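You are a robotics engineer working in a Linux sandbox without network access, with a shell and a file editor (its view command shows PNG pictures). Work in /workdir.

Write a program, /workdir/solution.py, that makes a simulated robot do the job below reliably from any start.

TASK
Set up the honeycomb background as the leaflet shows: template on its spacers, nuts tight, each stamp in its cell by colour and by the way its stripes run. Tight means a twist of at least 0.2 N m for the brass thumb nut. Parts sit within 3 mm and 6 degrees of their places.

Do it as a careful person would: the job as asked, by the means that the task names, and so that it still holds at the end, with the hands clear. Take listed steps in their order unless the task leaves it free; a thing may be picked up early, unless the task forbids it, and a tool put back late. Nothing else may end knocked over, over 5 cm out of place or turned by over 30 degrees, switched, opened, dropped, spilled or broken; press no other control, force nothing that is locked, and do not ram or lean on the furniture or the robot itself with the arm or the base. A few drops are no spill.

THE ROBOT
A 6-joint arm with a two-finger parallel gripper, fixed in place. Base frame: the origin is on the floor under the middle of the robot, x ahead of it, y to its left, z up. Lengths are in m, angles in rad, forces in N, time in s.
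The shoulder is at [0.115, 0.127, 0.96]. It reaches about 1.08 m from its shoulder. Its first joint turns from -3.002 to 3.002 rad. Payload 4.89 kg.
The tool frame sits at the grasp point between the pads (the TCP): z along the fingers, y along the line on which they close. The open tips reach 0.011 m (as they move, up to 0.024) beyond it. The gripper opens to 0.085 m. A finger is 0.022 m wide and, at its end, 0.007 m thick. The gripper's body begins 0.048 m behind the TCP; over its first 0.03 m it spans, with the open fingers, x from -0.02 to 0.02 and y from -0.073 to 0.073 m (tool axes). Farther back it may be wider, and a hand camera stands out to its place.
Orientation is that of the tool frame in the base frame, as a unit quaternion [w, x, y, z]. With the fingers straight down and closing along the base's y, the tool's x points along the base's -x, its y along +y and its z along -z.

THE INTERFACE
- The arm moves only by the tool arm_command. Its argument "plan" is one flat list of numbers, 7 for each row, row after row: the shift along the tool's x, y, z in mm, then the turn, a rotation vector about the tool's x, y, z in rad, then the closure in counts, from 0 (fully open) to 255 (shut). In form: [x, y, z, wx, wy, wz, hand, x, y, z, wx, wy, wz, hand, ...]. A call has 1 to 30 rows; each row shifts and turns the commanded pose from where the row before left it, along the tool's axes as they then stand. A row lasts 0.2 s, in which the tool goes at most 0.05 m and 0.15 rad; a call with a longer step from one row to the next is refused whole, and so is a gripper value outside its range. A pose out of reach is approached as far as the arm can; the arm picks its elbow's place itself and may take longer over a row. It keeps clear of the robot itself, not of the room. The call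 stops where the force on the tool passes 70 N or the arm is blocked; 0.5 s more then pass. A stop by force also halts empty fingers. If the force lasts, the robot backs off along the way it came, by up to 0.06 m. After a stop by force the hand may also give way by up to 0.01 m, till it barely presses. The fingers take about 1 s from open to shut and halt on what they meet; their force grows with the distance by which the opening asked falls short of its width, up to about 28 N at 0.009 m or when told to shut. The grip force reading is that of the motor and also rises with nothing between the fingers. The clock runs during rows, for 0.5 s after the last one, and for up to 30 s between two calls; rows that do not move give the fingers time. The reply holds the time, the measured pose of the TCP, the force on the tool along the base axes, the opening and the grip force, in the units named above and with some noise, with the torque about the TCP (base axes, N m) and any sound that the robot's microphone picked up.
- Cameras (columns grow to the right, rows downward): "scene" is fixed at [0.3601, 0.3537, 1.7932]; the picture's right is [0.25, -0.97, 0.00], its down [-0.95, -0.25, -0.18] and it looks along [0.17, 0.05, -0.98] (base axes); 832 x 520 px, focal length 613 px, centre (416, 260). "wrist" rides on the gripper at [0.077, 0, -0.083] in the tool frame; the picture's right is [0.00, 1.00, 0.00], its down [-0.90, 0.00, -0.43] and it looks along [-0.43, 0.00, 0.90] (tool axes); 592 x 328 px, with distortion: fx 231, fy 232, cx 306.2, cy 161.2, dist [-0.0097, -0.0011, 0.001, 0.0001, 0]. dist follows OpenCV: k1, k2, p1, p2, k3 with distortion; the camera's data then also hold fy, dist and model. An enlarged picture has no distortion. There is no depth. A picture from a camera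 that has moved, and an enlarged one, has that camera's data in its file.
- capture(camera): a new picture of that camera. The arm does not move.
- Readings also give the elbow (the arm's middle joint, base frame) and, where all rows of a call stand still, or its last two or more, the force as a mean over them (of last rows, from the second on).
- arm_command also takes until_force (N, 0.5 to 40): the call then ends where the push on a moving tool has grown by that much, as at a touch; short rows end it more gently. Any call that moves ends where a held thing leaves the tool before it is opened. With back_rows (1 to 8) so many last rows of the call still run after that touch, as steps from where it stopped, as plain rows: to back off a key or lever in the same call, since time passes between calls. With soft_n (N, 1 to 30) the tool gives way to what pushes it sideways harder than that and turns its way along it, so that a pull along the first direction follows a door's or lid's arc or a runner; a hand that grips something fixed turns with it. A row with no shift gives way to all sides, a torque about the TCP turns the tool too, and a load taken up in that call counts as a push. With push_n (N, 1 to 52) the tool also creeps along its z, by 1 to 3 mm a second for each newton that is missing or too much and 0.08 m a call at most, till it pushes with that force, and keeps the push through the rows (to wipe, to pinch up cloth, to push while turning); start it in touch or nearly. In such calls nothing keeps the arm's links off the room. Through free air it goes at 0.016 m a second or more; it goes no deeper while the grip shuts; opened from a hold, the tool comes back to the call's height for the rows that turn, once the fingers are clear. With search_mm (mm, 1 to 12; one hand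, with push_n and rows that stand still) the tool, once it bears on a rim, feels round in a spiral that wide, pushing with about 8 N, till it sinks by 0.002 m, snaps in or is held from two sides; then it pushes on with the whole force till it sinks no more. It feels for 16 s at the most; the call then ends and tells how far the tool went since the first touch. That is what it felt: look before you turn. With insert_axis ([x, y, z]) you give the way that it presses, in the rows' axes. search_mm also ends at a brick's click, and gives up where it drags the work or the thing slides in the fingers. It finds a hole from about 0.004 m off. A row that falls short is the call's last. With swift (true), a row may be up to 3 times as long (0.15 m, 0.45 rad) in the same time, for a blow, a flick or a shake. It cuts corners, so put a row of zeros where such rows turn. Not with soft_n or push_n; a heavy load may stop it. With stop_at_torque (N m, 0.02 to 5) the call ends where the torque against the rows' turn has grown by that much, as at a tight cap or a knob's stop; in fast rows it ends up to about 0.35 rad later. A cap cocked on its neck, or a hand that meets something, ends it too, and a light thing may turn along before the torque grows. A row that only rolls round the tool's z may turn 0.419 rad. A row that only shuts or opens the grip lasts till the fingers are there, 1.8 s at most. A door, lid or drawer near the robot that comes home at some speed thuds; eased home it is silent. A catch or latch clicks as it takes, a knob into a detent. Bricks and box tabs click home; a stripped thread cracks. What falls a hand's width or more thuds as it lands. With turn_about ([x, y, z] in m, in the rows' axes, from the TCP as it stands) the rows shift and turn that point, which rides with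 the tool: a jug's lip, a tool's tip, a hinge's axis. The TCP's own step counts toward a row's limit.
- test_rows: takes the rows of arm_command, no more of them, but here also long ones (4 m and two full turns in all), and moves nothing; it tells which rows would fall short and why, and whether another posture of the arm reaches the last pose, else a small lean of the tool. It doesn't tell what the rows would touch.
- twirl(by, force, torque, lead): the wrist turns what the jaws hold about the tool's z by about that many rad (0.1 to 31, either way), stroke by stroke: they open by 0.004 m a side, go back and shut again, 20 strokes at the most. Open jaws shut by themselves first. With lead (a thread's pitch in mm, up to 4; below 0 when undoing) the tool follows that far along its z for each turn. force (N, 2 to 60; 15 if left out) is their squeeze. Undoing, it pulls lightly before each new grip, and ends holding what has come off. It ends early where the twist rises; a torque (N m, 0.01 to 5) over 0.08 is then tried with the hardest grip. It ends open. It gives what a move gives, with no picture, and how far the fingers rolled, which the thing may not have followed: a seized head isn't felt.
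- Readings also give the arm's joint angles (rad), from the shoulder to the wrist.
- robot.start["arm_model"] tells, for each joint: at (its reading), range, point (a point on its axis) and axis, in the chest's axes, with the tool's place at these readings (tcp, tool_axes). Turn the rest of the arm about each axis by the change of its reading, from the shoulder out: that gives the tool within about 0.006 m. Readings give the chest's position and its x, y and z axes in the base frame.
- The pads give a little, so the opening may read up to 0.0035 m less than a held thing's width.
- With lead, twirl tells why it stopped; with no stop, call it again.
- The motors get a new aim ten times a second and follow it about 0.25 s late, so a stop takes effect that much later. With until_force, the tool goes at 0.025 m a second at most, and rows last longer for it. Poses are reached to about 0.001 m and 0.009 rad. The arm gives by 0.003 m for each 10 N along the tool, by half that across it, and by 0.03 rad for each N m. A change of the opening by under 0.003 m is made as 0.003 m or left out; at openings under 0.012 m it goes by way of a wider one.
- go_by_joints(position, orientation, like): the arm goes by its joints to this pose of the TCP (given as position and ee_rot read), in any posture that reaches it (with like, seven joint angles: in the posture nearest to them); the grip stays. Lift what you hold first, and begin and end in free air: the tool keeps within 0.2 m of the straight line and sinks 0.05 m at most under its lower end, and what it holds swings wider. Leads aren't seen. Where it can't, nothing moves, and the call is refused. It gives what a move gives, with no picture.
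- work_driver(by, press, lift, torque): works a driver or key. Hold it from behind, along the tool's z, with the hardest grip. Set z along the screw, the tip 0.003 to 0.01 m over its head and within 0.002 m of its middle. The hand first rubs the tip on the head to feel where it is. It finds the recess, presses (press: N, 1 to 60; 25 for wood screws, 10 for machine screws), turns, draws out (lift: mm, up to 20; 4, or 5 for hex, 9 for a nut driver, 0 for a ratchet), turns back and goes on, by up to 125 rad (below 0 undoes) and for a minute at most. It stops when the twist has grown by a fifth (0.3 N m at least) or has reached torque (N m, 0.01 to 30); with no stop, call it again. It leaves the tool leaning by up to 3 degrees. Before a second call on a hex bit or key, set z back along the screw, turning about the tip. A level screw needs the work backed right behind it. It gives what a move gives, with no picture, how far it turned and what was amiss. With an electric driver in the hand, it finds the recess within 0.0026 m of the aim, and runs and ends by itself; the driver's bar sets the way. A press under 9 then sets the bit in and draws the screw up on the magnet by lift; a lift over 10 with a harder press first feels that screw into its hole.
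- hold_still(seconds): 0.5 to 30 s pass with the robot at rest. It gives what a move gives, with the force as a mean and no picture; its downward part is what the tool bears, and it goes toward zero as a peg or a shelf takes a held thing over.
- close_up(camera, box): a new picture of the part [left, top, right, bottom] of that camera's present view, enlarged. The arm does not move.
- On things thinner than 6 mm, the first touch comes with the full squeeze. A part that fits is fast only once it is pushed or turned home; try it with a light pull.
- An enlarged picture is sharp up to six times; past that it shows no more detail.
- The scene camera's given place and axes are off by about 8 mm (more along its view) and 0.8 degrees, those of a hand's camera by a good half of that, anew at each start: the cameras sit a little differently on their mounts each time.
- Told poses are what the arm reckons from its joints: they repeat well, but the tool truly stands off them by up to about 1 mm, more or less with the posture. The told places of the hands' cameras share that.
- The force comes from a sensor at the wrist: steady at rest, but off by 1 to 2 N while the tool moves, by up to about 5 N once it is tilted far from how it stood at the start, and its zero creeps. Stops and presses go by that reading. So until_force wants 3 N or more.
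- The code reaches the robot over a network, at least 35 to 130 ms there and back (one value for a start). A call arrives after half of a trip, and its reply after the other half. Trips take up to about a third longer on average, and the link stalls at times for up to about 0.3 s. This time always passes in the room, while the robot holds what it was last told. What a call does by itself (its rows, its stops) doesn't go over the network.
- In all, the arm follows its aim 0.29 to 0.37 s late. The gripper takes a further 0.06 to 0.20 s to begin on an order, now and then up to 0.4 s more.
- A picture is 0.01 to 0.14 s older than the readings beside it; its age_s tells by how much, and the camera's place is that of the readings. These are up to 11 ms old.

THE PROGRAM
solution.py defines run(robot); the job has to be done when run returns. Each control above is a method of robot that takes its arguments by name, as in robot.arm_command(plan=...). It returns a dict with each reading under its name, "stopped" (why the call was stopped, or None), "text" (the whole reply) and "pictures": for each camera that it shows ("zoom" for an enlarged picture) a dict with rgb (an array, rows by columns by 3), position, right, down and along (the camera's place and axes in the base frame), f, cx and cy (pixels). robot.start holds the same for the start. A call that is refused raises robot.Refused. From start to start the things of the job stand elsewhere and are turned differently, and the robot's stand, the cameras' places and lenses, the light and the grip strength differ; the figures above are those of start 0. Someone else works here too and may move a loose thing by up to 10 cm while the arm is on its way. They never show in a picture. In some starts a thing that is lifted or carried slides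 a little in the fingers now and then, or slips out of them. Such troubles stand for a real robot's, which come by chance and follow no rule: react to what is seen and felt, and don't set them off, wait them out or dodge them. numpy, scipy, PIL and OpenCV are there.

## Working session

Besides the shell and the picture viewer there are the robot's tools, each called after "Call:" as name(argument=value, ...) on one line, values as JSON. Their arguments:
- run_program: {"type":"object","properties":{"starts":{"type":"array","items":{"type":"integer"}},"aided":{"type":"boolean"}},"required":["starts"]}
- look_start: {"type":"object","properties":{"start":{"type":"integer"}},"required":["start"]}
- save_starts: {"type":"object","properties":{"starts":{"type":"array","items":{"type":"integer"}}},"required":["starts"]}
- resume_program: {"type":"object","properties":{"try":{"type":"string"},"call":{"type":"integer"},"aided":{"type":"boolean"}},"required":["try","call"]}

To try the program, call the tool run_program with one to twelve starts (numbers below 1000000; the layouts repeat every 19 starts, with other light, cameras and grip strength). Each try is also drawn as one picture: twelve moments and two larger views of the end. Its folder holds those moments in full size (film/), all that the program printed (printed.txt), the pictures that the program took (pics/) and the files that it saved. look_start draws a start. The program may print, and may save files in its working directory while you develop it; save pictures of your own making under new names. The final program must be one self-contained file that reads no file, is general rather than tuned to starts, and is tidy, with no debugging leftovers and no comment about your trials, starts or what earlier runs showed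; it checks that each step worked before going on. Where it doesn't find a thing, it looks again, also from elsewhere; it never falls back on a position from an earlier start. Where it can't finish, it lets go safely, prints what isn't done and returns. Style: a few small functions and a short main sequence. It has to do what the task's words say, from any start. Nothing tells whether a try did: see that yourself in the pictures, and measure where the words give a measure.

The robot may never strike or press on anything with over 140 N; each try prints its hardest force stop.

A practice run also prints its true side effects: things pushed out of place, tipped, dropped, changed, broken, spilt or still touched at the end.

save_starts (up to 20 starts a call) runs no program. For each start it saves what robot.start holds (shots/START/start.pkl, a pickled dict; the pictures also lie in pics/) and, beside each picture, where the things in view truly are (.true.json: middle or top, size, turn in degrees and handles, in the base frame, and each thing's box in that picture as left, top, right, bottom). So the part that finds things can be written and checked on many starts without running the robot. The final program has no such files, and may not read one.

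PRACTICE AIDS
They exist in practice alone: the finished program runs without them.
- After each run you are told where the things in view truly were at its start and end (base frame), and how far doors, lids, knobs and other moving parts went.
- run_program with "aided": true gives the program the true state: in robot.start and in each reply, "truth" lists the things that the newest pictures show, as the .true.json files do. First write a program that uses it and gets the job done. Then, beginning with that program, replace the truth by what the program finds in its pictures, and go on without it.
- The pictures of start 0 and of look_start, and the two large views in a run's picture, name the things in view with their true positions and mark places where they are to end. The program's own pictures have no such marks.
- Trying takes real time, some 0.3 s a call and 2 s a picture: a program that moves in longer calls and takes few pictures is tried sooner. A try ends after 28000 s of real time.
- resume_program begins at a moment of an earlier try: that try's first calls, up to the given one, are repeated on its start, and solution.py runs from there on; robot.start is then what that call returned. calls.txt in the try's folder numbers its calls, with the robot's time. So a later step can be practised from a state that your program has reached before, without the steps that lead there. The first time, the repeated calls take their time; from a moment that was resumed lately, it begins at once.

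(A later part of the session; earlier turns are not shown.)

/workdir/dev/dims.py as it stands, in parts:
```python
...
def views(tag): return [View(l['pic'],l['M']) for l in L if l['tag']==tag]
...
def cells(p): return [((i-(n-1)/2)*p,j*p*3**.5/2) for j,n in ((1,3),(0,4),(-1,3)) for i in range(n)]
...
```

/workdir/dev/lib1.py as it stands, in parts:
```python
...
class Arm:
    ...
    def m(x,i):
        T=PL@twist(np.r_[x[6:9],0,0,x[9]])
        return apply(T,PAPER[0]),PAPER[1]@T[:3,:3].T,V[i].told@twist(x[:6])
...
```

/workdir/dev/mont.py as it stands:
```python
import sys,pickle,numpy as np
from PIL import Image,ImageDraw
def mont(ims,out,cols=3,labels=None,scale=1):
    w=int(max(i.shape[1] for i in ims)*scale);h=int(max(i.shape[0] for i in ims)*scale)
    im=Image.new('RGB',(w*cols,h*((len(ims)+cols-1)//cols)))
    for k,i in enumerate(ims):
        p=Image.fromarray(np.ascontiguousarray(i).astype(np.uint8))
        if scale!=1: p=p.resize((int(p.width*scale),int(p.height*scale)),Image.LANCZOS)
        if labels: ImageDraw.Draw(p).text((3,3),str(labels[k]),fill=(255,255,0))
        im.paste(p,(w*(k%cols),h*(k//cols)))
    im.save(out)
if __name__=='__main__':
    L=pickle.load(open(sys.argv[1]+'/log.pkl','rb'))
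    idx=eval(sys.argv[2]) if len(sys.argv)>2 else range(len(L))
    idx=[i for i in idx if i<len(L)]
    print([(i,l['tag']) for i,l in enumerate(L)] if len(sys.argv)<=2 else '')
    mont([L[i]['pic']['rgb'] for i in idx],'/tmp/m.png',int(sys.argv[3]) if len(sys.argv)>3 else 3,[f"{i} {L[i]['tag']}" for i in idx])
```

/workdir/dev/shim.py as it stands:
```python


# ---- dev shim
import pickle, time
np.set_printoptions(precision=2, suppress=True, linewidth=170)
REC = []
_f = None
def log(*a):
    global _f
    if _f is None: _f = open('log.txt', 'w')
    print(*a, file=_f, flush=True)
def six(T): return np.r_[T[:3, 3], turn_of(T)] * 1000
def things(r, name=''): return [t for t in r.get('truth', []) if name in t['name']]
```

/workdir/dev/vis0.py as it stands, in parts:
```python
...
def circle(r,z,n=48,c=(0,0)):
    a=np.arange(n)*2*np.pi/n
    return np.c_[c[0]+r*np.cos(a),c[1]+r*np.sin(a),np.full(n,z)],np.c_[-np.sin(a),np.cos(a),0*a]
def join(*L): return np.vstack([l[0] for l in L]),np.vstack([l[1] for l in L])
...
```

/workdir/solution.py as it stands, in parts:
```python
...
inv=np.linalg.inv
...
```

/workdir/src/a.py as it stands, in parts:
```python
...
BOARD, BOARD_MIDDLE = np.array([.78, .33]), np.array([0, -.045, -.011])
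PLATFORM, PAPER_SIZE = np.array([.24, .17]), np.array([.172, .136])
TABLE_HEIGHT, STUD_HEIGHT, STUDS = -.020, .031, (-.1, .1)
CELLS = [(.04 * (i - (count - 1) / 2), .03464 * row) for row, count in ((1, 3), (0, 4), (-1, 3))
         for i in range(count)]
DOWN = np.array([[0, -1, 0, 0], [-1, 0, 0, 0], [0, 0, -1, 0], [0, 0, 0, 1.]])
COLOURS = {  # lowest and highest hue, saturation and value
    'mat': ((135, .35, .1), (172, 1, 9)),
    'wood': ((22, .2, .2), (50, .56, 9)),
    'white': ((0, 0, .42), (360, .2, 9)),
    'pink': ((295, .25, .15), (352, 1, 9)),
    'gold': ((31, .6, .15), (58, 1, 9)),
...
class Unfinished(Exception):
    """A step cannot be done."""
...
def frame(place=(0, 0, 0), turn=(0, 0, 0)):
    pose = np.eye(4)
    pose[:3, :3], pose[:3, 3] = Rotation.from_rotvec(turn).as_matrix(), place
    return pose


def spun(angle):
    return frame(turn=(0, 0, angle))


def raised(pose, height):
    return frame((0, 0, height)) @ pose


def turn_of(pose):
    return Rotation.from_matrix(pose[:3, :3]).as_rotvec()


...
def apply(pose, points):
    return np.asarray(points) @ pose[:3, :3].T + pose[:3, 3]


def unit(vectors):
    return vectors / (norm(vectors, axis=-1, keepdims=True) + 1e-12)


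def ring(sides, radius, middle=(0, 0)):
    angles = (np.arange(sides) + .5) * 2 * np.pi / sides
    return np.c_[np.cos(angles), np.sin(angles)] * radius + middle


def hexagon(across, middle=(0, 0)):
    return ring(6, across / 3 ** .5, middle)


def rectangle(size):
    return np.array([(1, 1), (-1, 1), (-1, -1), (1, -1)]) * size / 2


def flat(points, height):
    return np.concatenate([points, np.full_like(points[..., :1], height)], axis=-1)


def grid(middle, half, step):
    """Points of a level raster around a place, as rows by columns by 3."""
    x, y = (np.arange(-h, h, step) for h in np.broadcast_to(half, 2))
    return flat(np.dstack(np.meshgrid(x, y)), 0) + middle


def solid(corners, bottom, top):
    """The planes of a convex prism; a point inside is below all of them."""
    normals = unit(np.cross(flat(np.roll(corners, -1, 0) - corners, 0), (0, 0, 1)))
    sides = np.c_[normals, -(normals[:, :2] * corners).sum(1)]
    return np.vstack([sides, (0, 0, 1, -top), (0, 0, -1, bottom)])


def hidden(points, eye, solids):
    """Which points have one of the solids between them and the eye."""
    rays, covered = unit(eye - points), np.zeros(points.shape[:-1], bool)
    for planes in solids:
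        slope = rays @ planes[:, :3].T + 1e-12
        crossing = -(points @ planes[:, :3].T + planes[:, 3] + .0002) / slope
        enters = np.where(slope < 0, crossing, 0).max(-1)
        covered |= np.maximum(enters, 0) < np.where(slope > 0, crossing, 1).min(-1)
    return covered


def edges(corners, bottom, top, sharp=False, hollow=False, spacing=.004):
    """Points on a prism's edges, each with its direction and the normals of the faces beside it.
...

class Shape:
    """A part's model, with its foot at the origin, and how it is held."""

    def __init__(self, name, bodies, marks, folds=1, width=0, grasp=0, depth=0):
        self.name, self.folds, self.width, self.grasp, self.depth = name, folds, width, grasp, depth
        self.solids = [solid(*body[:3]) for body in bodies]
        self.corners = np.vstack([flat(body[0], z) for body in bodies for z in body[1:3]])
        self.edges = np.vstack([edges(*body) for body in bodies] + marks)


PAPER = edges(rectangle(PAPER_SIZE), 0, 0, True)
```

```bash
cd /workdir; python3 - <<'EOF'
s=open('src/a.py').read()
s=s.replace("covered |= np.maximum(enters, 0) < np.where","covered |= enters < np.where")
s=s[:s.index('class Shape:')]
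s+='''class Shape:
    """A part's model with its foot at the origin: prisms, and sharp rims of holes and labels.

    The pads hold it across `width`, at the height `grasp`, and their tips reach `depth` past that.
    """

    def __init__(self, name, bodies, rims, folds=0, width=0, grasp=0, depth=0):
        self.name, self.folds, self.width, self.grasp, self.depth = name, folds, width, grasp, depth
        self.solids = [solid(*body[:3]) for body in bodies]
        self.edges = np.vstack([edges(*body) for body in bodies] + rims)


def rim(corners, height):
    return edges(corners, height, height, sharp=True)


PAPER = Shape('paper', [], [rim(rectangle(PAPER_SIZE), 0)])
SPACER = Shape('spacer', [(ring(32, .01), 0, .01, True)],
               [rim(ring(32, .01), 0), rim(ring(24, .0045), 0), rim(ring(24, .0045), .01)],
               width=.02, grasp=.005, depth=.0035)
NUT = Shape('thumb nut', [(ring(32, .0132), .006, .016, True), (ring(32, .008), 0, .006)],
            [rim(ring(24, .0041), 0), rim(ring(24, .0041), .016)],
            width=.027, grasp=.011, depth=.006)
STAMP = Shape('stamp', [(hexagon(.034), .0035, .024), (ring(32, .0075), .024, .0493)],
              [rim(hexagon(.032), .024)], folds=6, width=.015, grasp=.04, depth=.01)
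TEMPLATE = Shape('template', [],
                 [edges(hexagon(.0352, cell), 0, .0065, hollow=True, spacing=.006) for cell in CELLS]
                 + [rim(ring(16, .0045, (x, 0)), .008) for x in STUDS],
                 folds=2, width=.005, grasp=.004, depth=.007)


'''
open('src/a.py','w').write(s)
EOF
cat > src/b.py <<'EOF'
# ---------------------------------------------------------------- pictures

def camera_pose(picture):
    axes = np.column_stack([picture['right'], picture['down'], picture['along']])
    return frame(picture['position'], Rotation.from_matrix(axes).as_rotvec())


def sample(image, pixels):
    table = pixels.reshape(len(pixels), -1, 2).astype(np.float32)
    values = cv2.remap(image, table, None, cv2.INTER_LINEAR, borderValue=(np.nan,) * 3)
    return values.reshape(*pixels.shape[:-1], 3)


def coloured(rgb, name):
    hsv = cv2.cvtColor(np.nan_to_num(rgb).reshape(-1, 1, 3), cv2.COLOR_RGB2HSV).reshape(rgb.shape)
    low, high = COLOURS[name]
    return ((hsv >= low) & (hsv <= high)).all(-1)


def blobs(mask, thinnest=1):
    """The patches of a mask as arrays of (column, row), the largest first."""
    kept = cv2.morphologyEx(mask.astype(np.uint8), cv2.MORPH_OPEN, np.ones((thinnest, thinnest)))
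    count, labels = cv2.connectedComponents(kept)
    patches = [np.argwhere(labels == label)[:, ::-1] for label in range(1, count)]
    return sorted(patches, key=len, reverse=True)


class View:
    """A picture, its camera's pose, and the solids that block its sight."""

    def __init__(self, picture, pose, gains=1, blocks=()):
        self.pose, self.blocks = pose, list(blocks)
        self.focal, self.centre = picture['f'], np.array([picture['cx'], picture['cy']]) - .5
        self.rgb = cv2.GaussianBlur(np.float32(picture['rgb'] / 255 * gains), (0, 0), .7)

    def colours(self, points):
        seen = apply(inv(self.pose), points)
        return sample(self.rgb, seen[..., :2] / seen[..., 2:] * self.focal + self.centre)

    def rays(self, pixels):
        return flat((pixels - self.centre) / self.focal, 1) @ self.pose[:3, :3].T

    def shows(self, points, colour):
        blocked = hidden(points, self.pose[:3, 3], self.blocks)
        return coloured(self.colours(points), colour) & ~blocked


def match(view, shape, pose, reach):
    """Seeks a picture edge within reach of each visible model point.

    Returns the points, the directions sought in, the offsets found and how clear each edge is.
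    """
    eye = apply(inv(pose), view.pose[:3, 3])
    sides = np.einsum('nk,njk->nj', eye - shape.edges[:, 0], shape.edges[:, 2:])
    points, runs = shape.edges[sides.prod(1) < 0, :2].transpose(1, 0, 2)
    shown = ~hidden(points, eye, shape.solids + [planes @ pose for planes in view.blocks])
    points, runs = points[shown], runs[shown]
    if not len(points):
        return points, points, np.zeros(0), np.zeros(0)
    across = unit(np.cross(runs, eye - points))
    pixel = norm(eye) / view.focal
    step = max(reach / 8, pixel)
    offsets = np.arange(-10, 11) * step
    lines = points[:, None] + across[:, None] * offsets[:, None]
    strips = np.stack([lines + runs[:, None] * pixel * k for k in (-2, 0, 2)], axis=2)
    tones = np.sqrt(view.colours(apply(pose, strips))).mean(2)
    contrast = np.nan_to_num(norm(tones[:, 2:] - tones[:, :-2], axis=2))
    before, peak, after = contrast[:, :-2], contrast[:, 1:-1], contrast[:, 2:]
    places = offsets[2:-2] + step * (before - after) / 2 / np.minimum(before - 2 * peak + after, -1e-6)
    clear = ((peak >= before) & (peak > after)) * peak ** 2 / (peak ** 2 + .03 ** 2)
    best = np.arange(len(points)), np.argmax(clear * peak ** .5 * np.exp(-(places / reach) ** 2), 1)
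    return points, across, places[best], clear[best]


def levers(points, directions):
    """How far a small shift and turn moves each point along its direction."""
    return np.c_[directions, np.cross(points, directions)]


def solve(slopes, offsets, weights, scale, damping):
    """Damped least squares that gives little weight to offsets beyond the scale."""
    change = np.zeros(slopes.shape[1])
    for loose in (3, 1.5, 1):
        trust = weights / (1 + ((offsets - slopes @ change) / scale / loose) ** 2)
        change = np.linalg.solve(slopes.T * trust @ slopes + np.diag(damping), slopes.T * trust @ offsets)
    return change


def fit(views, shape, pose, reaches=(.004, .004, .002, .002, .001, .0006, .0006)):
    """Moves a shape onto its edges in the views. Returns the pose and the share of edges that agree."""
    for reach in reaches:
        points, across, offsets, clear = map(np.concatenate, zip(*(match(v, shape, pose, reach) for v in views)))
        change = solve(levers(points, across), offsets, clear, reach / 3, [.01] * 3 + [reach ** 2 * 20] * 3)
        pose = pose @ frame(change[:3], change[3:])
    misses = offsets - levers(points, across) @ change
    return pose, (clear * np.exp(-(misses / .0004) ** 2)).sum() / max(len(clear), 20)


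def calibrate(views):
    """From views of the paper: the hand camera's error, the paper's pose and the share that agrees."""
    told, error, paper = [view.pose for view in views], np.eye(4), np.eye(4)
    for reach in (.012, .012, .008, .004, .002, .001, .001):
        terms = []
        for view, pose in zip(views, told):
            view.pose = pose @ error
            points, across, offsets, clear = match(view, PAPER, paper, reach)
            seen = inv(view.pose) @ paper
            slopes = np.c_[-levers(apply(seen, points), across @ seen[:3, :3].T), levers(points, across)]
            terms.append((slopes[:, [0, 1, 2, 3, 4, 5, 6, 7, 8, 11]], offsets, clear))
        slopes, offsets, clear = map(np.concatenate, zip(*terms))
        change = solve(slopes, offsets, clear, reach / 3, [1e-4] * 10)
        error, paper = error @ frame(change[:3], change[3:6]), paper @ frame(change[6:9], (0, 0, change[9]))
    return error, paper, np.mean(clear * (abs(offsets) < .0006))


def paper_by_board(view):
    """The paper's rough pose from the outline of the green board, or None."""
    patches = blobs(coloured(view.rgb, 'mat'), 3)
    if not patches or len(patches[0]) < 2000:
        return None
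    rays = view.rays(np.vstack([patch for patch in patches if len(patch) > len(patches[0]) / 10]))
    middle, size, angle = cv2.minAreaRect(np.float32(rays[:, :2] / -rays[:, 2:]))
    scales = BOARD / sorted(size, reverse=True)
    if abs(scales[0] / scales[1] - 1) > .15:
        return None
    heading = np.radians(angle + 90 * (size[1] > size[0]))
    board = frame(view.pose[:3, 3] + scales.min() * np.r_[middle, -1], (0, 0, heading))
    if board[:2, 1] @ board[:2, 3] < 0:
        board = board @ spun(np.pi)
    return board @ frame(-BOARD_MIDDLE)


EOF
cat > src/c.py <<'EOF'
# ---------------------------------------------------------------- the arm

def tip_reach(opening):
    """How far the fingertips stand beyond the grasp point."""
    return (.05715 ** 2 - (opening / 2 - .0055) ** 2) ** .5 - .03315


def finger_solids(opening):
    tip, half = tip_reach(opening), opening / 2
    planes = np.array([(1, 0, .12, -.012 - .12 * tip), (-1, 0, .12, -.012 - .12 * tip), (0, 0, 1, -tip - .001),
                       (0, -1, 0, half - .001), (0, 1, .7, -half - .014 - .7 * tip)])
    return [planes, planes * (1, -1, 1, 1)]


class Arm:
    """The robot, moved and read in the work frame."""

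    def __init__(self, robot):
        self.robot, self.reply, self.closure = robot, robot.start, 0
        self.origin, self.camera_error, self.gains = np.eye(4), np.eye(4), 1
        self.mount = inv(self.pose) @ camera_pose(robot.start['pictures']['wrist'])

    @property
    def pose(self):
        turn = Rotation.from_quat(np.roll(self.reply['ee_rot'], -1)).as_rotvec()
        return inv(self.origin) @ frame(self.reply['position'], turn)

    @property
    def opening(self):
        return self.reply['grip_width']

    def reaches(self, pose):
        """Whether the elbow and the last joint allow this pose of the tool."""
        tool = self.origin @ pose
        wrist = tool[:3, 3] - .242 * tool[:3, 2] - (.06, 0, .96)
        heading = np.arctan2(wrist[1], wrist[0]) - np.arcsin(min(1, .134 / norm(wrist[:2])))
        outward = unit(np.cross(tool[:3, 2], (-np.sin(heading), np.cos(heading), 0)))
        return .3 < norm(wrist - .1 * outward) < .812 and tool[:3, 0] @ outward < .6

    def send(self, rows, **options):
        plan = [float(value) for row in rows for value in (*row, self.closure)]
        self.reply = self.robot.arm_command(plan=plan, **options)
        return not self.reply['stopped']

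    def move(self, *goals, step=.04, **options):
        """Goes straight through the goals; False if something ended the move early."""
        rows, start = [], self.pose
        for goal in goals:
            shift, turn = (inv(start) @ goal)[:3, 3], turn_of(inv(start) @ goal)
            count = int(max(norm(shift) / step, norm(turn) / .14)) + 1
            rows += [(*shift @ frame(turn=turn * i / count)[:3, :3] * 1000 / count, *turn / count)
                     for i in range(count)]
            start = goal
        rows.append([0] * 6)
        return all(self.send(rows[i:i + 30], **options) for i in range(0, len(rows), 30))

    def travel(self, goal, height=.11):
        """Goes to the goal without sinking below the height on the way."""
        ends = [raised(pose, height - pose[2, 3]) for pose in (self.pose, goal) if pose[2, 3] < height]
        return self.move(*ends, goal)

    def open_to(self, opening):
        self.closure = int(np.clip((.0852 - opening) / .0003335, 0, 255))
        self.send([[0] * 6])

    def look(self, target=None, field=0):
        """A picture of the hand camera, enlarged to so many metres around the target."""
        box = np.array([0, 0, 592, 328])
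        if field:
            seen = apply(inv(self.pose @ self.mount @ self.camera_error), target)
            half = box[2:] / 2 * np.clip(231 * field / seen[2] / 328, 1 / 6, 1)
            middle = np.clip(231 * seen[:2] / seen[2] + (306, 161), half, box[2:] - half)
            box = np.r_[middle - half, middle + half]
        picture = self.robot.close_up(camera='wrist', box=[int(v) for v in box])['pictures']['zoom']
        fingers = [planes @ inv(self.pose) for planes in finger_solids(self.opening)]
        return View(picture, inv(self.origin) @ camera_pose(picture) @ self.camera_error, self.gains, fingers)

    def look_from(self, target, distance, field=0, spin=0, pitch=0, roll=0):
        """Points the tool at the target, leaning outward as far as the reach needs, and looks."""
        for lean in np.arange(0, .8, .1):
            pose = (frame(target, (lean, 0, 0)) @ spun(spin) @ DOWN @ frame(turn=(roll, pitch, 0))
                    @ frame((0, 0, -distance)))
            if self.reaches(pose):
                break
        self.travel(pose)
        return self.look(target, field)


EOF
cat > src/d.py <<'EOF'
# ---------------------------------------------------------------- the workplace and the leaflet

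def locate_board(arm):
    """Sets the work frame roughly by the scene camera, swinging the arm out of its view if need be."""
    picture, home = arm.robot.start['pictures']['scene'], arm.pose
    for swing in (.6, -.6, 0):
        paper = paper_by_board(View(picture, camera_pose(picture)))
        if paper is not None:
            arm.origin = paper
            return
        arm.move(raised(home, .08), raised(spun(swing) @ home, .08))
        picture = arm.robot.capture(camera='scene')['pictures']['scene']
    raise Unfinished('the green board is not to be seen')


def locate_paper(arm):
    """Puts the work frame on the paper and measures how the hand camera sits on its mount."""
    for distance in (.26, .3, .22):
        view = arm.look_from((0, -.09, 0), distance)
        view.pose = arm.origin @ view.pose
        paper = paper_by_board(view)
        arm.origin = arm.origin if paper is None else paper
        angles = ((0, .15, 0), (0, -.35, 0), (-1.3, 0, 0), (0, 0, .4), (0, 0, -.4), (1.3, 0, 0))
        error, paper, share = calibrate([arm.look_from((0, -.02, 0), .14, .24, *angle) for angle in angles])
        if share > .7:
            arm.origin, arm.camera_error = arm.origin @ paper, arm.camera_error @ error
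            return
    raise Unfinished('the paper on the platform is not to be made out')


EOF
cat >> dev/shim.py <<'EOF'
import copy
_View_init = View.__init__
NPIC = [0]
def _vi(self, picture, pose, gains=1, blocks=()):
    _View_init(self, picture, pose, gains, blocks); self.raw = picture
View.__init__ = _vi
def pack(v): return dict(pic={k: x for k, x in v.raw.items() if k != 'rgb'}, png=cv2.imencode('.png', v.raw['rgb'])[1], pose=v.pose.copy(), blocks=v.blocks)
_send = Arm.send
def send(self, rows, **o):
    ok = _send(self, rows, **o); r = self.reply
    extra = [l for l in r['text'].split('\n') if not l.startswith(('clock','position','ee_rot','contact_f','wrist_t','grip_w','finger_f','joint','elbow','chest','truth','mean f'))]
    if not ok or o or extra: log('   send', len(rows), o, 'at', six(inv(DOWN) @ self.pose)[3:], self.pose[:3, 3] * 1000, 'F', r['contact_force'], 'w', r['grip_width'], 't', r['clock'], r['stopped'], extra)
    return ok
Arm.send = send
_cal = calibrate
def calibrate(views):
    packed = [pack(v) for v in views]
    e, p, s = _cal(views); log('cal', six(e), six(p), s); REC.append(dict(tag='cal', views=packed)); return e, p, s
EOF
cat > dev/rec1.py <<'EOF'
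def run(robot):
    arm = Arm(robot)
    try: job(arm)
    finally: pickle.dump(REC, open('rec.pkl', 'wb'))
def job(arm):
    rng = np.random.default_rng(0)
    locate_board(arm); log('board', six(arm.origin))
    locate_paper(arm); log('paper', six(arm.origin))
    v = arm.look_from((.06, .2, .03), .2, 0, 0, -.45, 0); REC.append(dict(tag='leaflet', views=[pack(v), pack(arm.look((.1, .2, .03), .2))]))
    for x in (.27, 0, -.27):
        v = arm.look_from((x, -.07, 0), .22, 0, 0, .3, 0); REC.append(dict(tag='survey', x=x, views=[pack(v)]))
    T = things(arm.robot.start); O = inv(arm.origin)
    tp = [t for t in T if 'templ' in t['name']]
    off = np.array([-.265, 0, .001]) - apply(O, tp[0]['centre']); log('truth offset', off * 1000)
    REC.append(dict(tag='truth', things=T, origin=arm.origin, off=off))
    n = 0
    for t in sorted(T, key=lambda t: apply(O, t['centre'])[0]):
        if 'board' in t['name']: continue
        p = apply(O, t['centre']) + off
        if 'stamp' in t['name'] and t['tilt'] < 3 and p[0] < .35 and p[1] > -.15 and 'strip' not in t['name'] and rng.random() < .8: continue
        q = p + rng.normal(size=3) * (.006, .006, .003)
        f = .2 if 'templ' in t['name'] else .1
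        V = [arm.look_from(q, .11, f, 0, 0, r) for r in (.3, -.3)]
        REC.append(dict(tag='part', thing=t, p=p, q=q, views=[pack(v) for v in V]))
    log('time', arm.reply['clock'])
EOF
cat src/[a-d].py dev/shim.py dev/rec1.py > solution.py; python3 - <<'EOF'
import sys,pickle,glob,json
sys.path.insert(0,'/workdir')
from solution import *
for d in sorted(glob.glob('/workdir/shots/*'),key=lambda s:int(s.split('/')[-1])):
    st=pickle.load(open(d+'/start.pkl','rb')); p=st['pictures']['scene']
    T=json.load(open(d+'/pics/000_scene.true.json'))['things']; b=[t for t in T if 'board' in t['name']][0]
    P=paper_by_board(View(p,camera_pose(p)))
    print(d[15:], None if P is None else (np.round((apply(P,BOARD_MIDDLE)-b['centre'])*1000), round(np.degrees(turn_of(P)[2])+45,1)),end='; ')
EOF
```

```text
Traceback (most recent call last):
  File "<stdin>", line 6, in <module>
IndexError: list index out of range
```

```bash
cd /workdir; cat > dev/t_board.py <<'EOF'
import sys,pickle,glob,json
sys.path.insert(0,'/workdir')
from solution import *
for d in sorted(glob.glob('/workdir/shots/*'),key=lambda s:int(s.split('/')[-1])):
    st=pickle.load(open(d+'/start.pkl','rb')); p=st['pictures']['scene']
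    T=json.load(open(d+'/pics/000_scene.true.json'))['things']; b=[t for t in T if 'templ' in t['name']][0]
    P=paper_by_board(View(p,camera_pose(p)))
    print(d[15:], None if P is None else (np.round((apply(P,(-.265,0,.001))-b['centre'])*1000).astype(int).tolist(), int(np.degrees(turn_of(P)[2])+45.5)),end='; ')
EOF
python3 dev/t_board.py
```

```text
0 ([2, 4, -8], 0); 1 ([0, -23, -3], 0); 2 ([7, -8, -2], 0); 3 ([5, 4, 12], 1); 4 ([2, 5, 11], 0); 5 ([-23, -4, -5], 0); 6 ([-15, 11, -4], 0); 7 ([15, 16, -8], 0); 8 ([2, -30, -17], 0); 9 ([-9, -1, -9], 0); 10 ([11, -12, -6], 0); 11 ([-1, -13, -5], 0); 12 ([4, -3, -7], 0); 13 ([-2, 11, -8], 0); 14 ([1, -11, -8], 0); 15 ([16, -8, 7], 0); 16 ([-11, -18, -18], 0); 17 ([11, -7, -12], 0); 18 ([-9, 3, -1], 0); 19 ([0, 3, 2], 1); 20 ([11, -12, -6], 0); 22 ([5, 18, 6], 0); 23 ([-3, -20, 5], 0); 27 ([3, 6, -6], 0); 29 ([8, -8, 21], 0); 31 ([5, 1, -13], 0); 32 ([2, 13, -8], 0); 36 ([-14, 3, -8], 0); 38 ([8, -1, 5], 0); 41 ([21, -17, 13], 0); 42 ([-4, 8, -31], 1); 46 ([-12, -5, -5], 1); 48 ([8, -19, 13], 1); 50 ([-5, 16, -13], 0); 51 ([12, 11, 7], 0); 55 ([13, -4, -14], 1); 57 ([18, 15, -2], 0); 60 ([-3, -1, -13], 0); 61 ([9, 1, 13], 1); 65 ([8, -2, -4], 0); 67 ([-8, 17, 21], 0); 70 ([-5, 10, -11], 0); 74 ([-1, -20, -15], 0); 
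```

Call:
run_program(starts=[98,107], aided=true)

```text
start 98: the program ran to its end; ended at 79 s after 67 calls; force stops 0; side effects: none; picture: runs/011_start98/film.png
truly, at the start (base frame, m): honeycomb template middle [0.346, 0.863, 0.761], turned -45.0 degrees; white spacer middle [0.142, 0.75, 0.749], turned 142.0 degrees; white spacer middle [0.231, 0.776, 0.754], turned 70.0 degrees; gold hexagon stamp middle [0.661, 0.534, 0.774], turned -40.0 degrees; copper hexagon stamp middle [0.694, 0.605, 0.774], turned 20.0 degrees; striped hexagon stamp middle [0.665, 0.431, 0.774], turned -45.0 degrees; copper hexagon stamp middle [0.714, 0.481, 0.774], turned -33.0 degrees; gold hexagon stamp middle [0.764, 0.53, 0.774], turned -49.0 degrees; gold hexagon stamp middle [0.852, 0.354, 0.765], turned -104.0 degrees; copper hexagon stamp middle [0.776, 0.405, 0.774], turned 62.0 degrees; striped hexagon stamp middle [0.817, 0.477, 0.774], turned -45.0 degrees; copper hexagon stamp middle [0.561, 0.402, 0.774], turned -136.0 degrees; gold hexagon stamp middle [0.63, 0.484, 0.774], turned 130.0 degrees; brass thumb nut middle [0.231, 0.661, 0.753], turned -40.0 degrees; brass thumb nut middle [0.366, 0.616, 0.757], turned 123.0 degrees
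truly, at the end (base frame, m): honeycomb template middle [0.346, 0.863, 0.761], turned -45.0 degrees; white spacer middle [0.142, 0.75, 0.749], turned 142.0 degrees; white spacer middle [0.231, 0.776, 0.754], turned 70.0 degrees; gold hexagon stamp middle [0.661, 0.534, 0.774], turned -40.0 degrees; copper hexagon stamp middle [0.694, 0.605, 0.774], turned 20.0 degrees; striped hexagon stamp middle [0.665, 0.431, 0.774], turned -45.0 degrees; copper hexagon stamp middle [0.714, 0.481, 0.774], turned -33.0 degrees; gold hexagon stamp middle [0.764, 0.53, 0.774], turned -49.0 degrees; gold hexagon stamp middle [0.852, 0.354, 0.765], turned -104.0 degrees; copper hexagon stamp middle [0.776, 0.405, 0.774], turned 62.0 degrees; striped hexagon stamp middle [0.817, 0.477, 0.774], turned -45.0 degrees; copper hexagon stamp middle [0.561, 0.402, 0.774], turned -136.0 degrees; gold hexagon stamp middle [0.63, 0.484, 0.774], turned 130.0 degrees; brass thumb nut middle [0.231, 0.661, 0.753], turned -40.0 degrees; brass thumb nut middle [0.366, 0.616, 0.757], turned 123.0 degrees

start 107: the program ran to its end; ended at 73 s after 63 calls; force stops 0; side effects: none; picture: runs/011_start107/film.png
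truly, at the start (base frame, m): honeycomb template middle [0.488, 0.792, 0.761], turned -45.0 degrees; white spacer middle [0.308, 0.688, 0.754], turned -9.0 degrees; white spacer middle [0.371, 0.617, 0.754], turned 27.0 degrees; gold hexagon stamp middle [0.803, 0.463, 0.774], turned -40.0 degrees; copper hexagon stamp middle [0.852, 0.513, 0.774], turned -54.0 degrees; striped hexagon stamp middle [0.831, 0.353, 0.774], turned 149.0 degrees; copper hexagon stamp middle [0.856, 0.41, 0.774], turned -33.0 degrees; gold hexagon stamp middle [0.905, 0.46, 0.774], turned -49.0 degrees; gold hexagon stamp middle [0.921, 0.244, 0.765], turned -156.0 degrees; copper hexagon stamp middle [0.893, 0.333, 0.774], turned 27.0 degrees; striped hexagon stamp middle [0.948, 0.402, 0.774], turned 29.0 degrees; copper hexagon stamp middle [0.65, 0.309, 0.769], turned -119.0 degrees; gold hexagon stamp middle [0.753, 0.414, 0.774], turned -49.0 degrees; brass thumb nut middle [0.43, 0.621, 0.757], turned 50.0 degrees; brass thumb nut middle [0.478, 0.494, 0.752], turned -69.0 degrees
truly, at the end (base frame, m): honeycomb template middle [0.488, 0.792, 0.761], turned -45.0 degrees; white spacer middle [0.308, 0.688, 0.754], turned -9.0 degrees; white spacer middle [0.371, 0.617, 0.754], turned 27.0 degrees; gold hexagon stamp middle [0.803, 0.463, 0.774], turned -40.0 degrees; copper hexagon stamp middle [0.852, 0.513, 0.774], turned -54.0 degrees; striped hexagon stamp middle [0.831, 0.353, 0.774], turned 149.0 degrees; copper hexagon stamp middle [0.856, 0.41, 0.774], turned -33.0 degrees; gold hexagon stamp middle [0.905, 0.46, 0.774], turned -49.0 degrees; gold hexagon stamp middle [0.921, 0.244, 0.765], turned -156.0 degrees; copper hexagon stamp middle [0.893, 0.333, 0.774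], turned 27.0 degrees; striped hexagon stamp middle [0.948, 0.402, 0.774], turned 29.0 degrees; copper hexagon stamp middle [0.65, 0.309, 0.769], turned -119.0 degrees; gold hexagon stamp middle [0.753, 0.414, 0.774], turned -49.0 degrees; brass thumb nut middle [0.43, 0.621, 0.757], turned 50.0 degrees; brass thumb nut middle [0.478, 0.494, 0.752], turned -69.0 degrees
```

```bash
cd /workdir; cat runs/011_start98/log.txt runs/011_start107/log.txt; cat > dev/off.py <<'EOF'
import sys,pickle,glob,types,importlib.util
sys.path.insert(0,'/workdir/dev')
from mont import mont
exec(''.join(open(f).read() for f in sorted(glob.glob('/workdir/src/*.py'))))
np.set_printoptions(precision=2,suppress=True,linewidth=170)
def six(T): return np.r_[T[:3, 3], turn_of(T)] * 1000
def rgb(p): return cv2.imdecode(p['png'],1)
def unpack(p,gains=None):
    v=View(dict(p['pic'],rgb=rgb(p)),p['pose'],p.get('gains',1) if gains is None else gains,p['blocks']); v.raw=rgb(p); return v
def load(d): return pickle.load(open(d+'/rec.pkl','rb'))
def proj(v,P):
    s=apply(inv(v.pose),P); return s[...,:2]/s[...,2:]*v.focal+v.centre
def draw(v,shape,T,crop=None):
    im=v.raw.copy(); P,N,d,c=match(v,shape,T,.0006)
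    for u,dd,cc in zip(proj(v,apply(T,P)),d,c):
        good=cc*np.exp(-(dd/.0004)**2)>.5
        cv2.circle(im,tuple(np.round(u*16).astype(int).tolist()),16,(0,0,255) if good else (255,0,0),-1,cv2.LINE_AA,4)
    if crop: im=im[:,296-crop:296+crop]
    return im
EOF
python3 - <<'EOF'
exec(open('/workdir/dev/off.py').read())
R=load('runs/011_start107')
ims=[rgb(v) for r in R if r['tag'] in('cal','leaflet','survey') for v in r['views']]
mont(ims,'/tmp/m.png',3)
EOF
```

```text
board [ 535.36  670.03  754.23    0.      0.   -778.49]
cal [-0.03 -3.38 -5.65 -4.88  4.95  3.2 ] [-3.44 -4.77  4.78  0.    0.   -0.7 ] 0.99305
paper [ 533.37  675.75  758.83    0.      0.   -776.76]
truth offset [-0.11 -2.2  -1.17]
time 78.7
board [ 682.22  597.8   759.92    0.      0.   -777.3 ]
cal [ 3.15 -1.86  3.58 -6.58 -2.51  1.63] [-0.73  3.18 -3.43  0.    0.   -1.73] 0.9866851
paper [ 675.43  605.05  759.59    0.      0.   -787.53]
truth offset [-0.28  0.91 -0.41]
time 72.6
```

View /tmp/m.png

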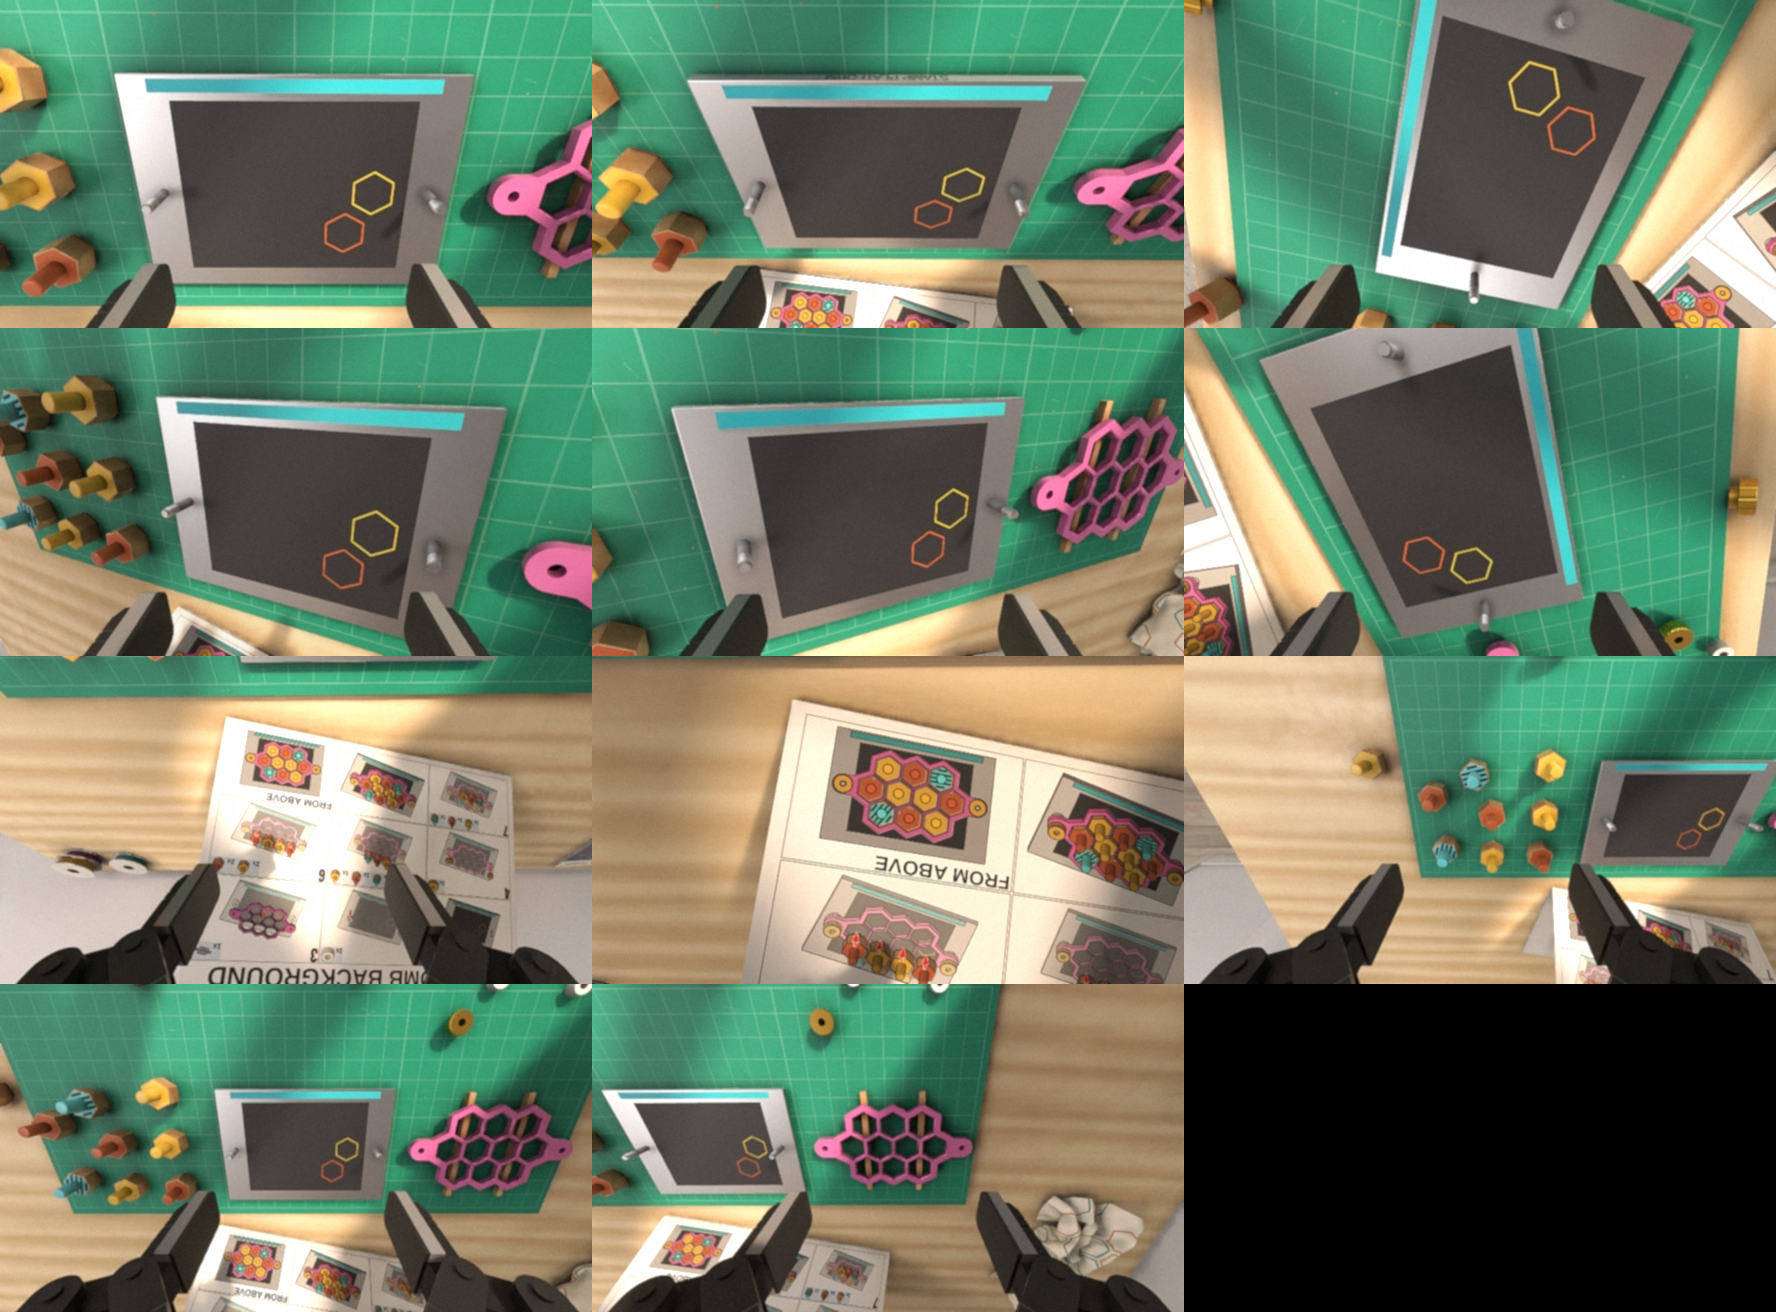

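```bash
cd /workdir; python3 - <<'EOF'
s=open('src/c.py').read()
i=s.index('    def look(self')
s=s[:i]+'''    def point_at(self, target, distance, spin=0, pitch=0, roll=0):
        """Points the tool at the target from a distance, leaning outward as far as the reach needs."""
        for lean in np.arange(0, .8, .1):
            pose = (frame(target, (lean, 0, 0)) @ spun(spin) @ DOWN @ frame(turn=(roll, pitch, 0))
                    @ frame((0, 0, -distance)))
            if self.reaches(pose):
                break
        self.travel(pose)

    def look(self, target=None, field=0):
        """A picture of the hand camera, enlarged to a field so high around the target."""
        box = np.array([0, 0, 592, 328])
        if field:
            seen = apply(inv(self.pose @ self.mount @ self.camera_error), target)
            half = box[2:] / 2 * np.clip(231 * field / seen[2] / 328, 1 / 6, 1)
            middle = np.clip(231 * seen[:2] / seen[2] + (306, 161), half, box[2:] - half)
            box = np.r_[middle - half, middle + half]
        picture = self.robot.close_up(camera='wrist', box=[int(v) for v in box])['pictures']['zoom']
        fingers = [planes @ inv(self.pose) for planes in finger_solids(self.opening)]
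        return View(picture, inv(self.origin) @ camera_pose(picture) @ self.camera_error, self.gains, fingers)


'''
open('src/c.py','w').write(s)
s=open('src/d.py').read()
i=s.index('def locate_paper')
s=s[:i]+'''def locate_paper(arm):
    """Puts the work frame on the paper and measures how the hand camera sits on its mount."""
    for distance in (.26, .3, .22):
        arm.point_at((0, -.09, 0), distance)
        view = arm.look()
        paper = paper_by_board(view)
        if paper is not None:
            arm.origin = arm.origin @ paper
        views = []
        for x, *angles in ((0, 0, .15, 0), (-.13, 0, 0, 0), (0, -1.3, 0, 0), (0, 0, 0, .4), (0, 0, -.35, 0),
                           (0, 0, 0, -.4), (0, 1.3, 0, 0), (.13, 0, 0, 0)):
            arm.point_at((x, -.02, 0), .13, *angles)
            views.append(arm.look((0, 0, 0), .22))
        error, paper, share = calibrate(views)
        if share > .7:
            arm.origin, arm.camera_error = arm.origin @ paper, arm.camera_error @ error
            return
    raise Unfinished('the paper on the platform is not to be made out')


def read_label(colours_at):
    """A stamp's colour, the share of its label that has it, and the heading of its stripes."""
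    points = grid(0, .014, .001).reshape(-1, 3)
    points = points[abs(norm(points, axis=1) - .011) < .003]
    colours = colours_at(points)
    share, colour = max((coloured(colours, name).mean(), name) for name in ('gold', 'copper', 'teal'))
    changes = {heading: np.nansum(abs(colours_at(points + apply(spun(heading), (.003, 0, 0))) - colours))
               for heading in (0, np.pi / 3, -np.pi / 3)}
    return colour, share, min(changes, key=changes.get)


def drawings(view):
    """The patches that may be drawings of the filled template."""
    pink = coloured(view.rgb, 'pink')
    paint = pink | coloured(view.rgb, 'gold') | coloured(view.rgb, 'copper')
    patches = blobs(cv2.dilate(np.uint8(paint), np.ones((3, 3))), 5)
    return [patch for patch in patches if len(patch) > 400 and .05 < pink[patch[:, 1], patch[:, 0]].mean() < .5]


def spread(points):
    """The middle of the points' hull, and the root of its second moments."""
    m = cv2.moments(cv2.convexHull(np.float32(points)))
    moments = np.array([[m['mu20'], m['mu11']], [m['mu11'], m['mu02']]]) / m['m00']
    return np.array([m['m10'], m['m01']]) / m['m00'], np.linalg.cholesky(moments)


def read_drawing(view, patch):
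    """Lays the template over a drawing. Returns how well it fits there and the labels in its cells."""
    outline = np.vstack([hexagon(.052, cell) for cell in CELLS] + [ring(16, .015, (x, 0)) for x in STUDS])
    walls = np.vstack([rim(hexagon(.04, cell), 0)[:, 0] for cell in CELLS])
    ruler = np.linspace((-.08, -.0776, 0), (.08, -.0776, 0), 20)
    (middle, drawn), true = spread(patch), spread(outline * 1000)[1] / 1000

    def colours_at(points, turn):
        mapping = drawn @ spun(turn)[:2, :2] @ np.diag([1, -1]) @ inv(true)
        return sample(view.rgb, points[:, :2] @ mapping.T + middle)

    score, turn = max((coloured(colours_at(walls, turn), 'pink').mean()
                       * coloured(colours_at(ruler, turn), 'teal').mean(), turn)
                      for turn in np.radians(np.arange(360)))
    return score, [read_label(lambda points: colours_at(points + (*cell, 0), turn)) for cell in CELLS]


def read_leaflet(arm):
    """The colour and the heading of the stripes for each cell, from the leaflet's view from above."""
    for x, distance in ((.08, .2), (.16, .17), (0, .22), (-.1, .2)):
        arm.point_at((x, .2, .03), distance, pitch=-.45)
        overview, readings = arm.look(), []
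        for patch in drawings(overview)[:4]:
            ray = overview.rays(patch.mean(0))
            view = arm.look(overview.pose[:3, 3] + ray, 1.2 * np.ptp(patch, axis=0).max() / overview.focal)
            readings += [read_drawing(view, found) for found in drawings(view)[:1]]
        score, labels = max(readings, default=(0, []))
        if score > .3 and min(share for _, share, _ in labels) > .25:
            return [(colour, heading) for colour, _, heading in labels]
    raise Unfinished('the leaflet is not to be read')


'''
open('src/d.py','w').write(s)
EOF
cat >> dev/shim.py <<'EOF'
_rd = read_drawing
def read_drawing(view, patch):
    r = _rd(view, patch); log('drawing', round(r[0], 2), [(c, round(float(s), 2), round(np.degrees(h))) for c, s, h in r[1]]); return r
_look = Arm.look
LOOKS = []
def look(self, *a, **k):
    v = _look(self, *a, **k); LOOKS.append(v); return v
Arm.look = look
EOF
cat > dev/rec1.py <<'EOF'
def run(robot):
    arm = Arm(robot)
    try: job(arm)
    finally: pickle.dump(REC, open('rec.pkl', 'wb'))
def job(arm):
    rng = np.random.default_rng(0)
    locate_board(arm); log('board', six(arm.origin))
    locate_paper(arm); log('paper', six(arm.origin)); REC.append(dict(tag='first', views=[pack(LOOKS[0])]))
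    n = len(LOOKS)
    try: log(read_leaflet(arm))
    except Unfinished as e: log(e)
    REC.append(dict(tag='leaflet', views=[pack(v) for v in LOOKS[n:n + 10]]))
    for x in (.28, 0, -.28):
        arm.point_at((x, -.13, 0), .22, 0, .2, 0); REC.append(dict(tag='survey', x=x, views=[pack(arm.look())]))
    T = things(arm.robot.start); O = inv(arm.origin)
    tp = [t for t in T if 'templ' in t['name']]
    off = np.array([-.265, 0, .001]) - apply(O, tp[0]['centre']); log('truth offset', off * 1000)
    REC.append(dict(tag='truth', things=T, origin=arm.origin, off=off))
    n = 0
    for t in sorted(T, key=lambda t: apply(O, t['centre'])[0]):
        if 'board' in t['name']: continue
        p = apply(O, t['centre']) + off
        if 'stamp' in t['name'] and t['tilt'] < 3 and p[0] < .35 and p[1] > -.15 and 'strip' not in t['name'] and rng.random() < .8: continue
        q = p + rng.normal(size=3) * (.006, .006, .003)
        f = .2 if 'templ' in t['name'] else .1
        V = []
        for r in (.3, -.3): arm.point_at(q, .11, 0, 0, r); V.append(arm.look(q, f))
        REC.append(dict(tag='part', thing=t, p=p, q=q, views=[pack(v) for v in V]))
    log('time', arm.reply['clock'])
EOF
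cat src/[a-d].py dev/shim.py dev/rec1.py > solution.py; python3 - <<'EOF'
exec(open('/workdir/dev/off.py').read())
for d in ('runs/011_start107','runs/011_start98'):
  for p in [r for r in load(d) if r['tag']=='leaflet'][0]['views']:
    v=unpack(p)
    for patch in drawings(v):
        r=read_drawing(v,patch); print(len(patch),patch.mean(0),round(r[0],2),[(c[0], round(float(s), 2), round(np.degrees(h))) for c, s, h in r[1]])
    print()
EOF
```

```text
1589 [282.73 107.31] 0.0 [('g', 0.5, 0), ('c', 1.0, 0), ('c', 0.06, 60), ('c', 0.86, 0), ('g', 0.84, 0), ('g', 0.7, 60), ('c', 0.81, 0), ('t', 0.0, 0), ('c', 1.0, 0), ('g', 0.75, 0)]
1313 [384.67 131.63] 0.0 [('g', 0.54, 60), ('c', 0.63, 0), ('c', 0.0, 0), ('c', 0.98, 60), ('g', 0.81, -60), ('c', 0.36, -60), ('c', 0.22, 60), ('c', 0.22, -60), ('c', 0.53, -60), ('c', 0.55, 0)]

7347 [317.63 139.33] 0.0 [('g', 0.65, 60), ('c', 0.81, 0), ('t', 0.0, 0), ('c', 0.99, 60), ('g', 0.99, 0), ('g', 0.96, 0), ('c', 0.98, -60), ('t', 0.0, 60), ('c', 1.0, 60), ('g', 0.98, -60)]
5891 [524.31 190.83] 0.03 [('g', 0.53, -60), ('c', 0.94, 60), ('t', 0.0, 60), ('c', 0.58, 60), ('g', 0.6, -60), ('g', 0.95, -60), ('c', 1.0, 60), ('t', 0.0, 0), ('c', 0.69, 60), ('g', 0.48, 60)]

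1535 [302.04 125.35] 0.03 [('g', 0.58, 0), ('c', 0.68, 0), ('t', 0.17, 0), ('c', 0.61, 0), ('g', 0.57, 0), ('g', 0.57, 0), ('c', 0.53, 0), ('t', 0.27, 0), ('c', 0.72, 0), ('g', 0.5, 0)]
1513 [402.03 128.11] 0.12 [('g', 0.71, -60), ('c', 0.63, -60), ('t', 0.24, 60), ('c', 0.39, -60), ('g', 0.33, -60), ('g', 0.73, -60), ('c', 0.64, 60), ('t', 0.23, 0), ('c', 0.46, 0), ('g', 0.3, 60)]

5482 [358.75 171.62] 0.17 [('g', 0.98, 0), ('c', 0.96, 0), ('t', 0.44, 60), ('c', 0.99, 60), ('g', 0.99, 0), ('g', 0.96, 0), ('c', 0.94, 0), ('t', 0.63, 0), ('c', 0.99, 60), ('g', 0.99, 60)]
4554 [552.18 177.2 ] 0.07 [('c', 0.79, 0), ('t', 0.53, 60), ('c', 0.24, -60), ('g', 0.41, -60), ('g', 0.88, 0), ('c', 0.52, -60), ('c', 0.36, 60), ('c', 0.91, 0), ('g', 0.62, 0), ('g', 0.07, 60)]
```

```bash
cd /workdir; python3 - <<'EOF'
exec(open('/workdir/dev/off.py').read())
ims=[]
for d in ('runs/011_start107','runs/011_start98'):
    R=load(d); cal=[r for r in R if r['tag']=='cal'][0]['views']; 
    v=unpack(cal[0]); P=flat(np.array([(x,y) for x in (-.105,.105) for y in np.linspace(-.07,.07,30)]),0)
    c=np.nanmedian(v.colours(P),0); print('plate',c/c.mean(), 'paper',np.median(v.colours(grid(0,.03,.002)),(0,1)),'mat',np.median(v.rgb[coloured(v.rgb,'mat')],0))
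    p=[r for r in R if r['tag']=='leaflet'][0]['views'][1]
    for g in (1,c.mean()/c):
        v=unpack(p,g); patch=drawings(v)[0]; x,y=patch.mean(0).astype(int); s=np.s_[y-75:y+75,x-100:x+100]
        m=np.zeros_like(v.rgb)
        for n,col in (('pink',(1,0,1)),('gold',(1,1,0)),('copper',(1,.3,0)),('teal',(0,1,1)),('mat',(0,.5,0))): m[coloured(v.rgb,n)]=col
        ims+=[np.clip(v.rgb[s],0,1)*255,m[s]*255]
mont(ims,'/tmp/m.png',4,scale=2)
EOF
```

```text
plate [1.04 0.99 0.97] paper [0.3  0.27 0.26] mat [0.25 0.6  0.45]
plate [1.03 1.   0.97] paper [0.19 0.19 0.19] mat [0.19 0.42 0.34]
```

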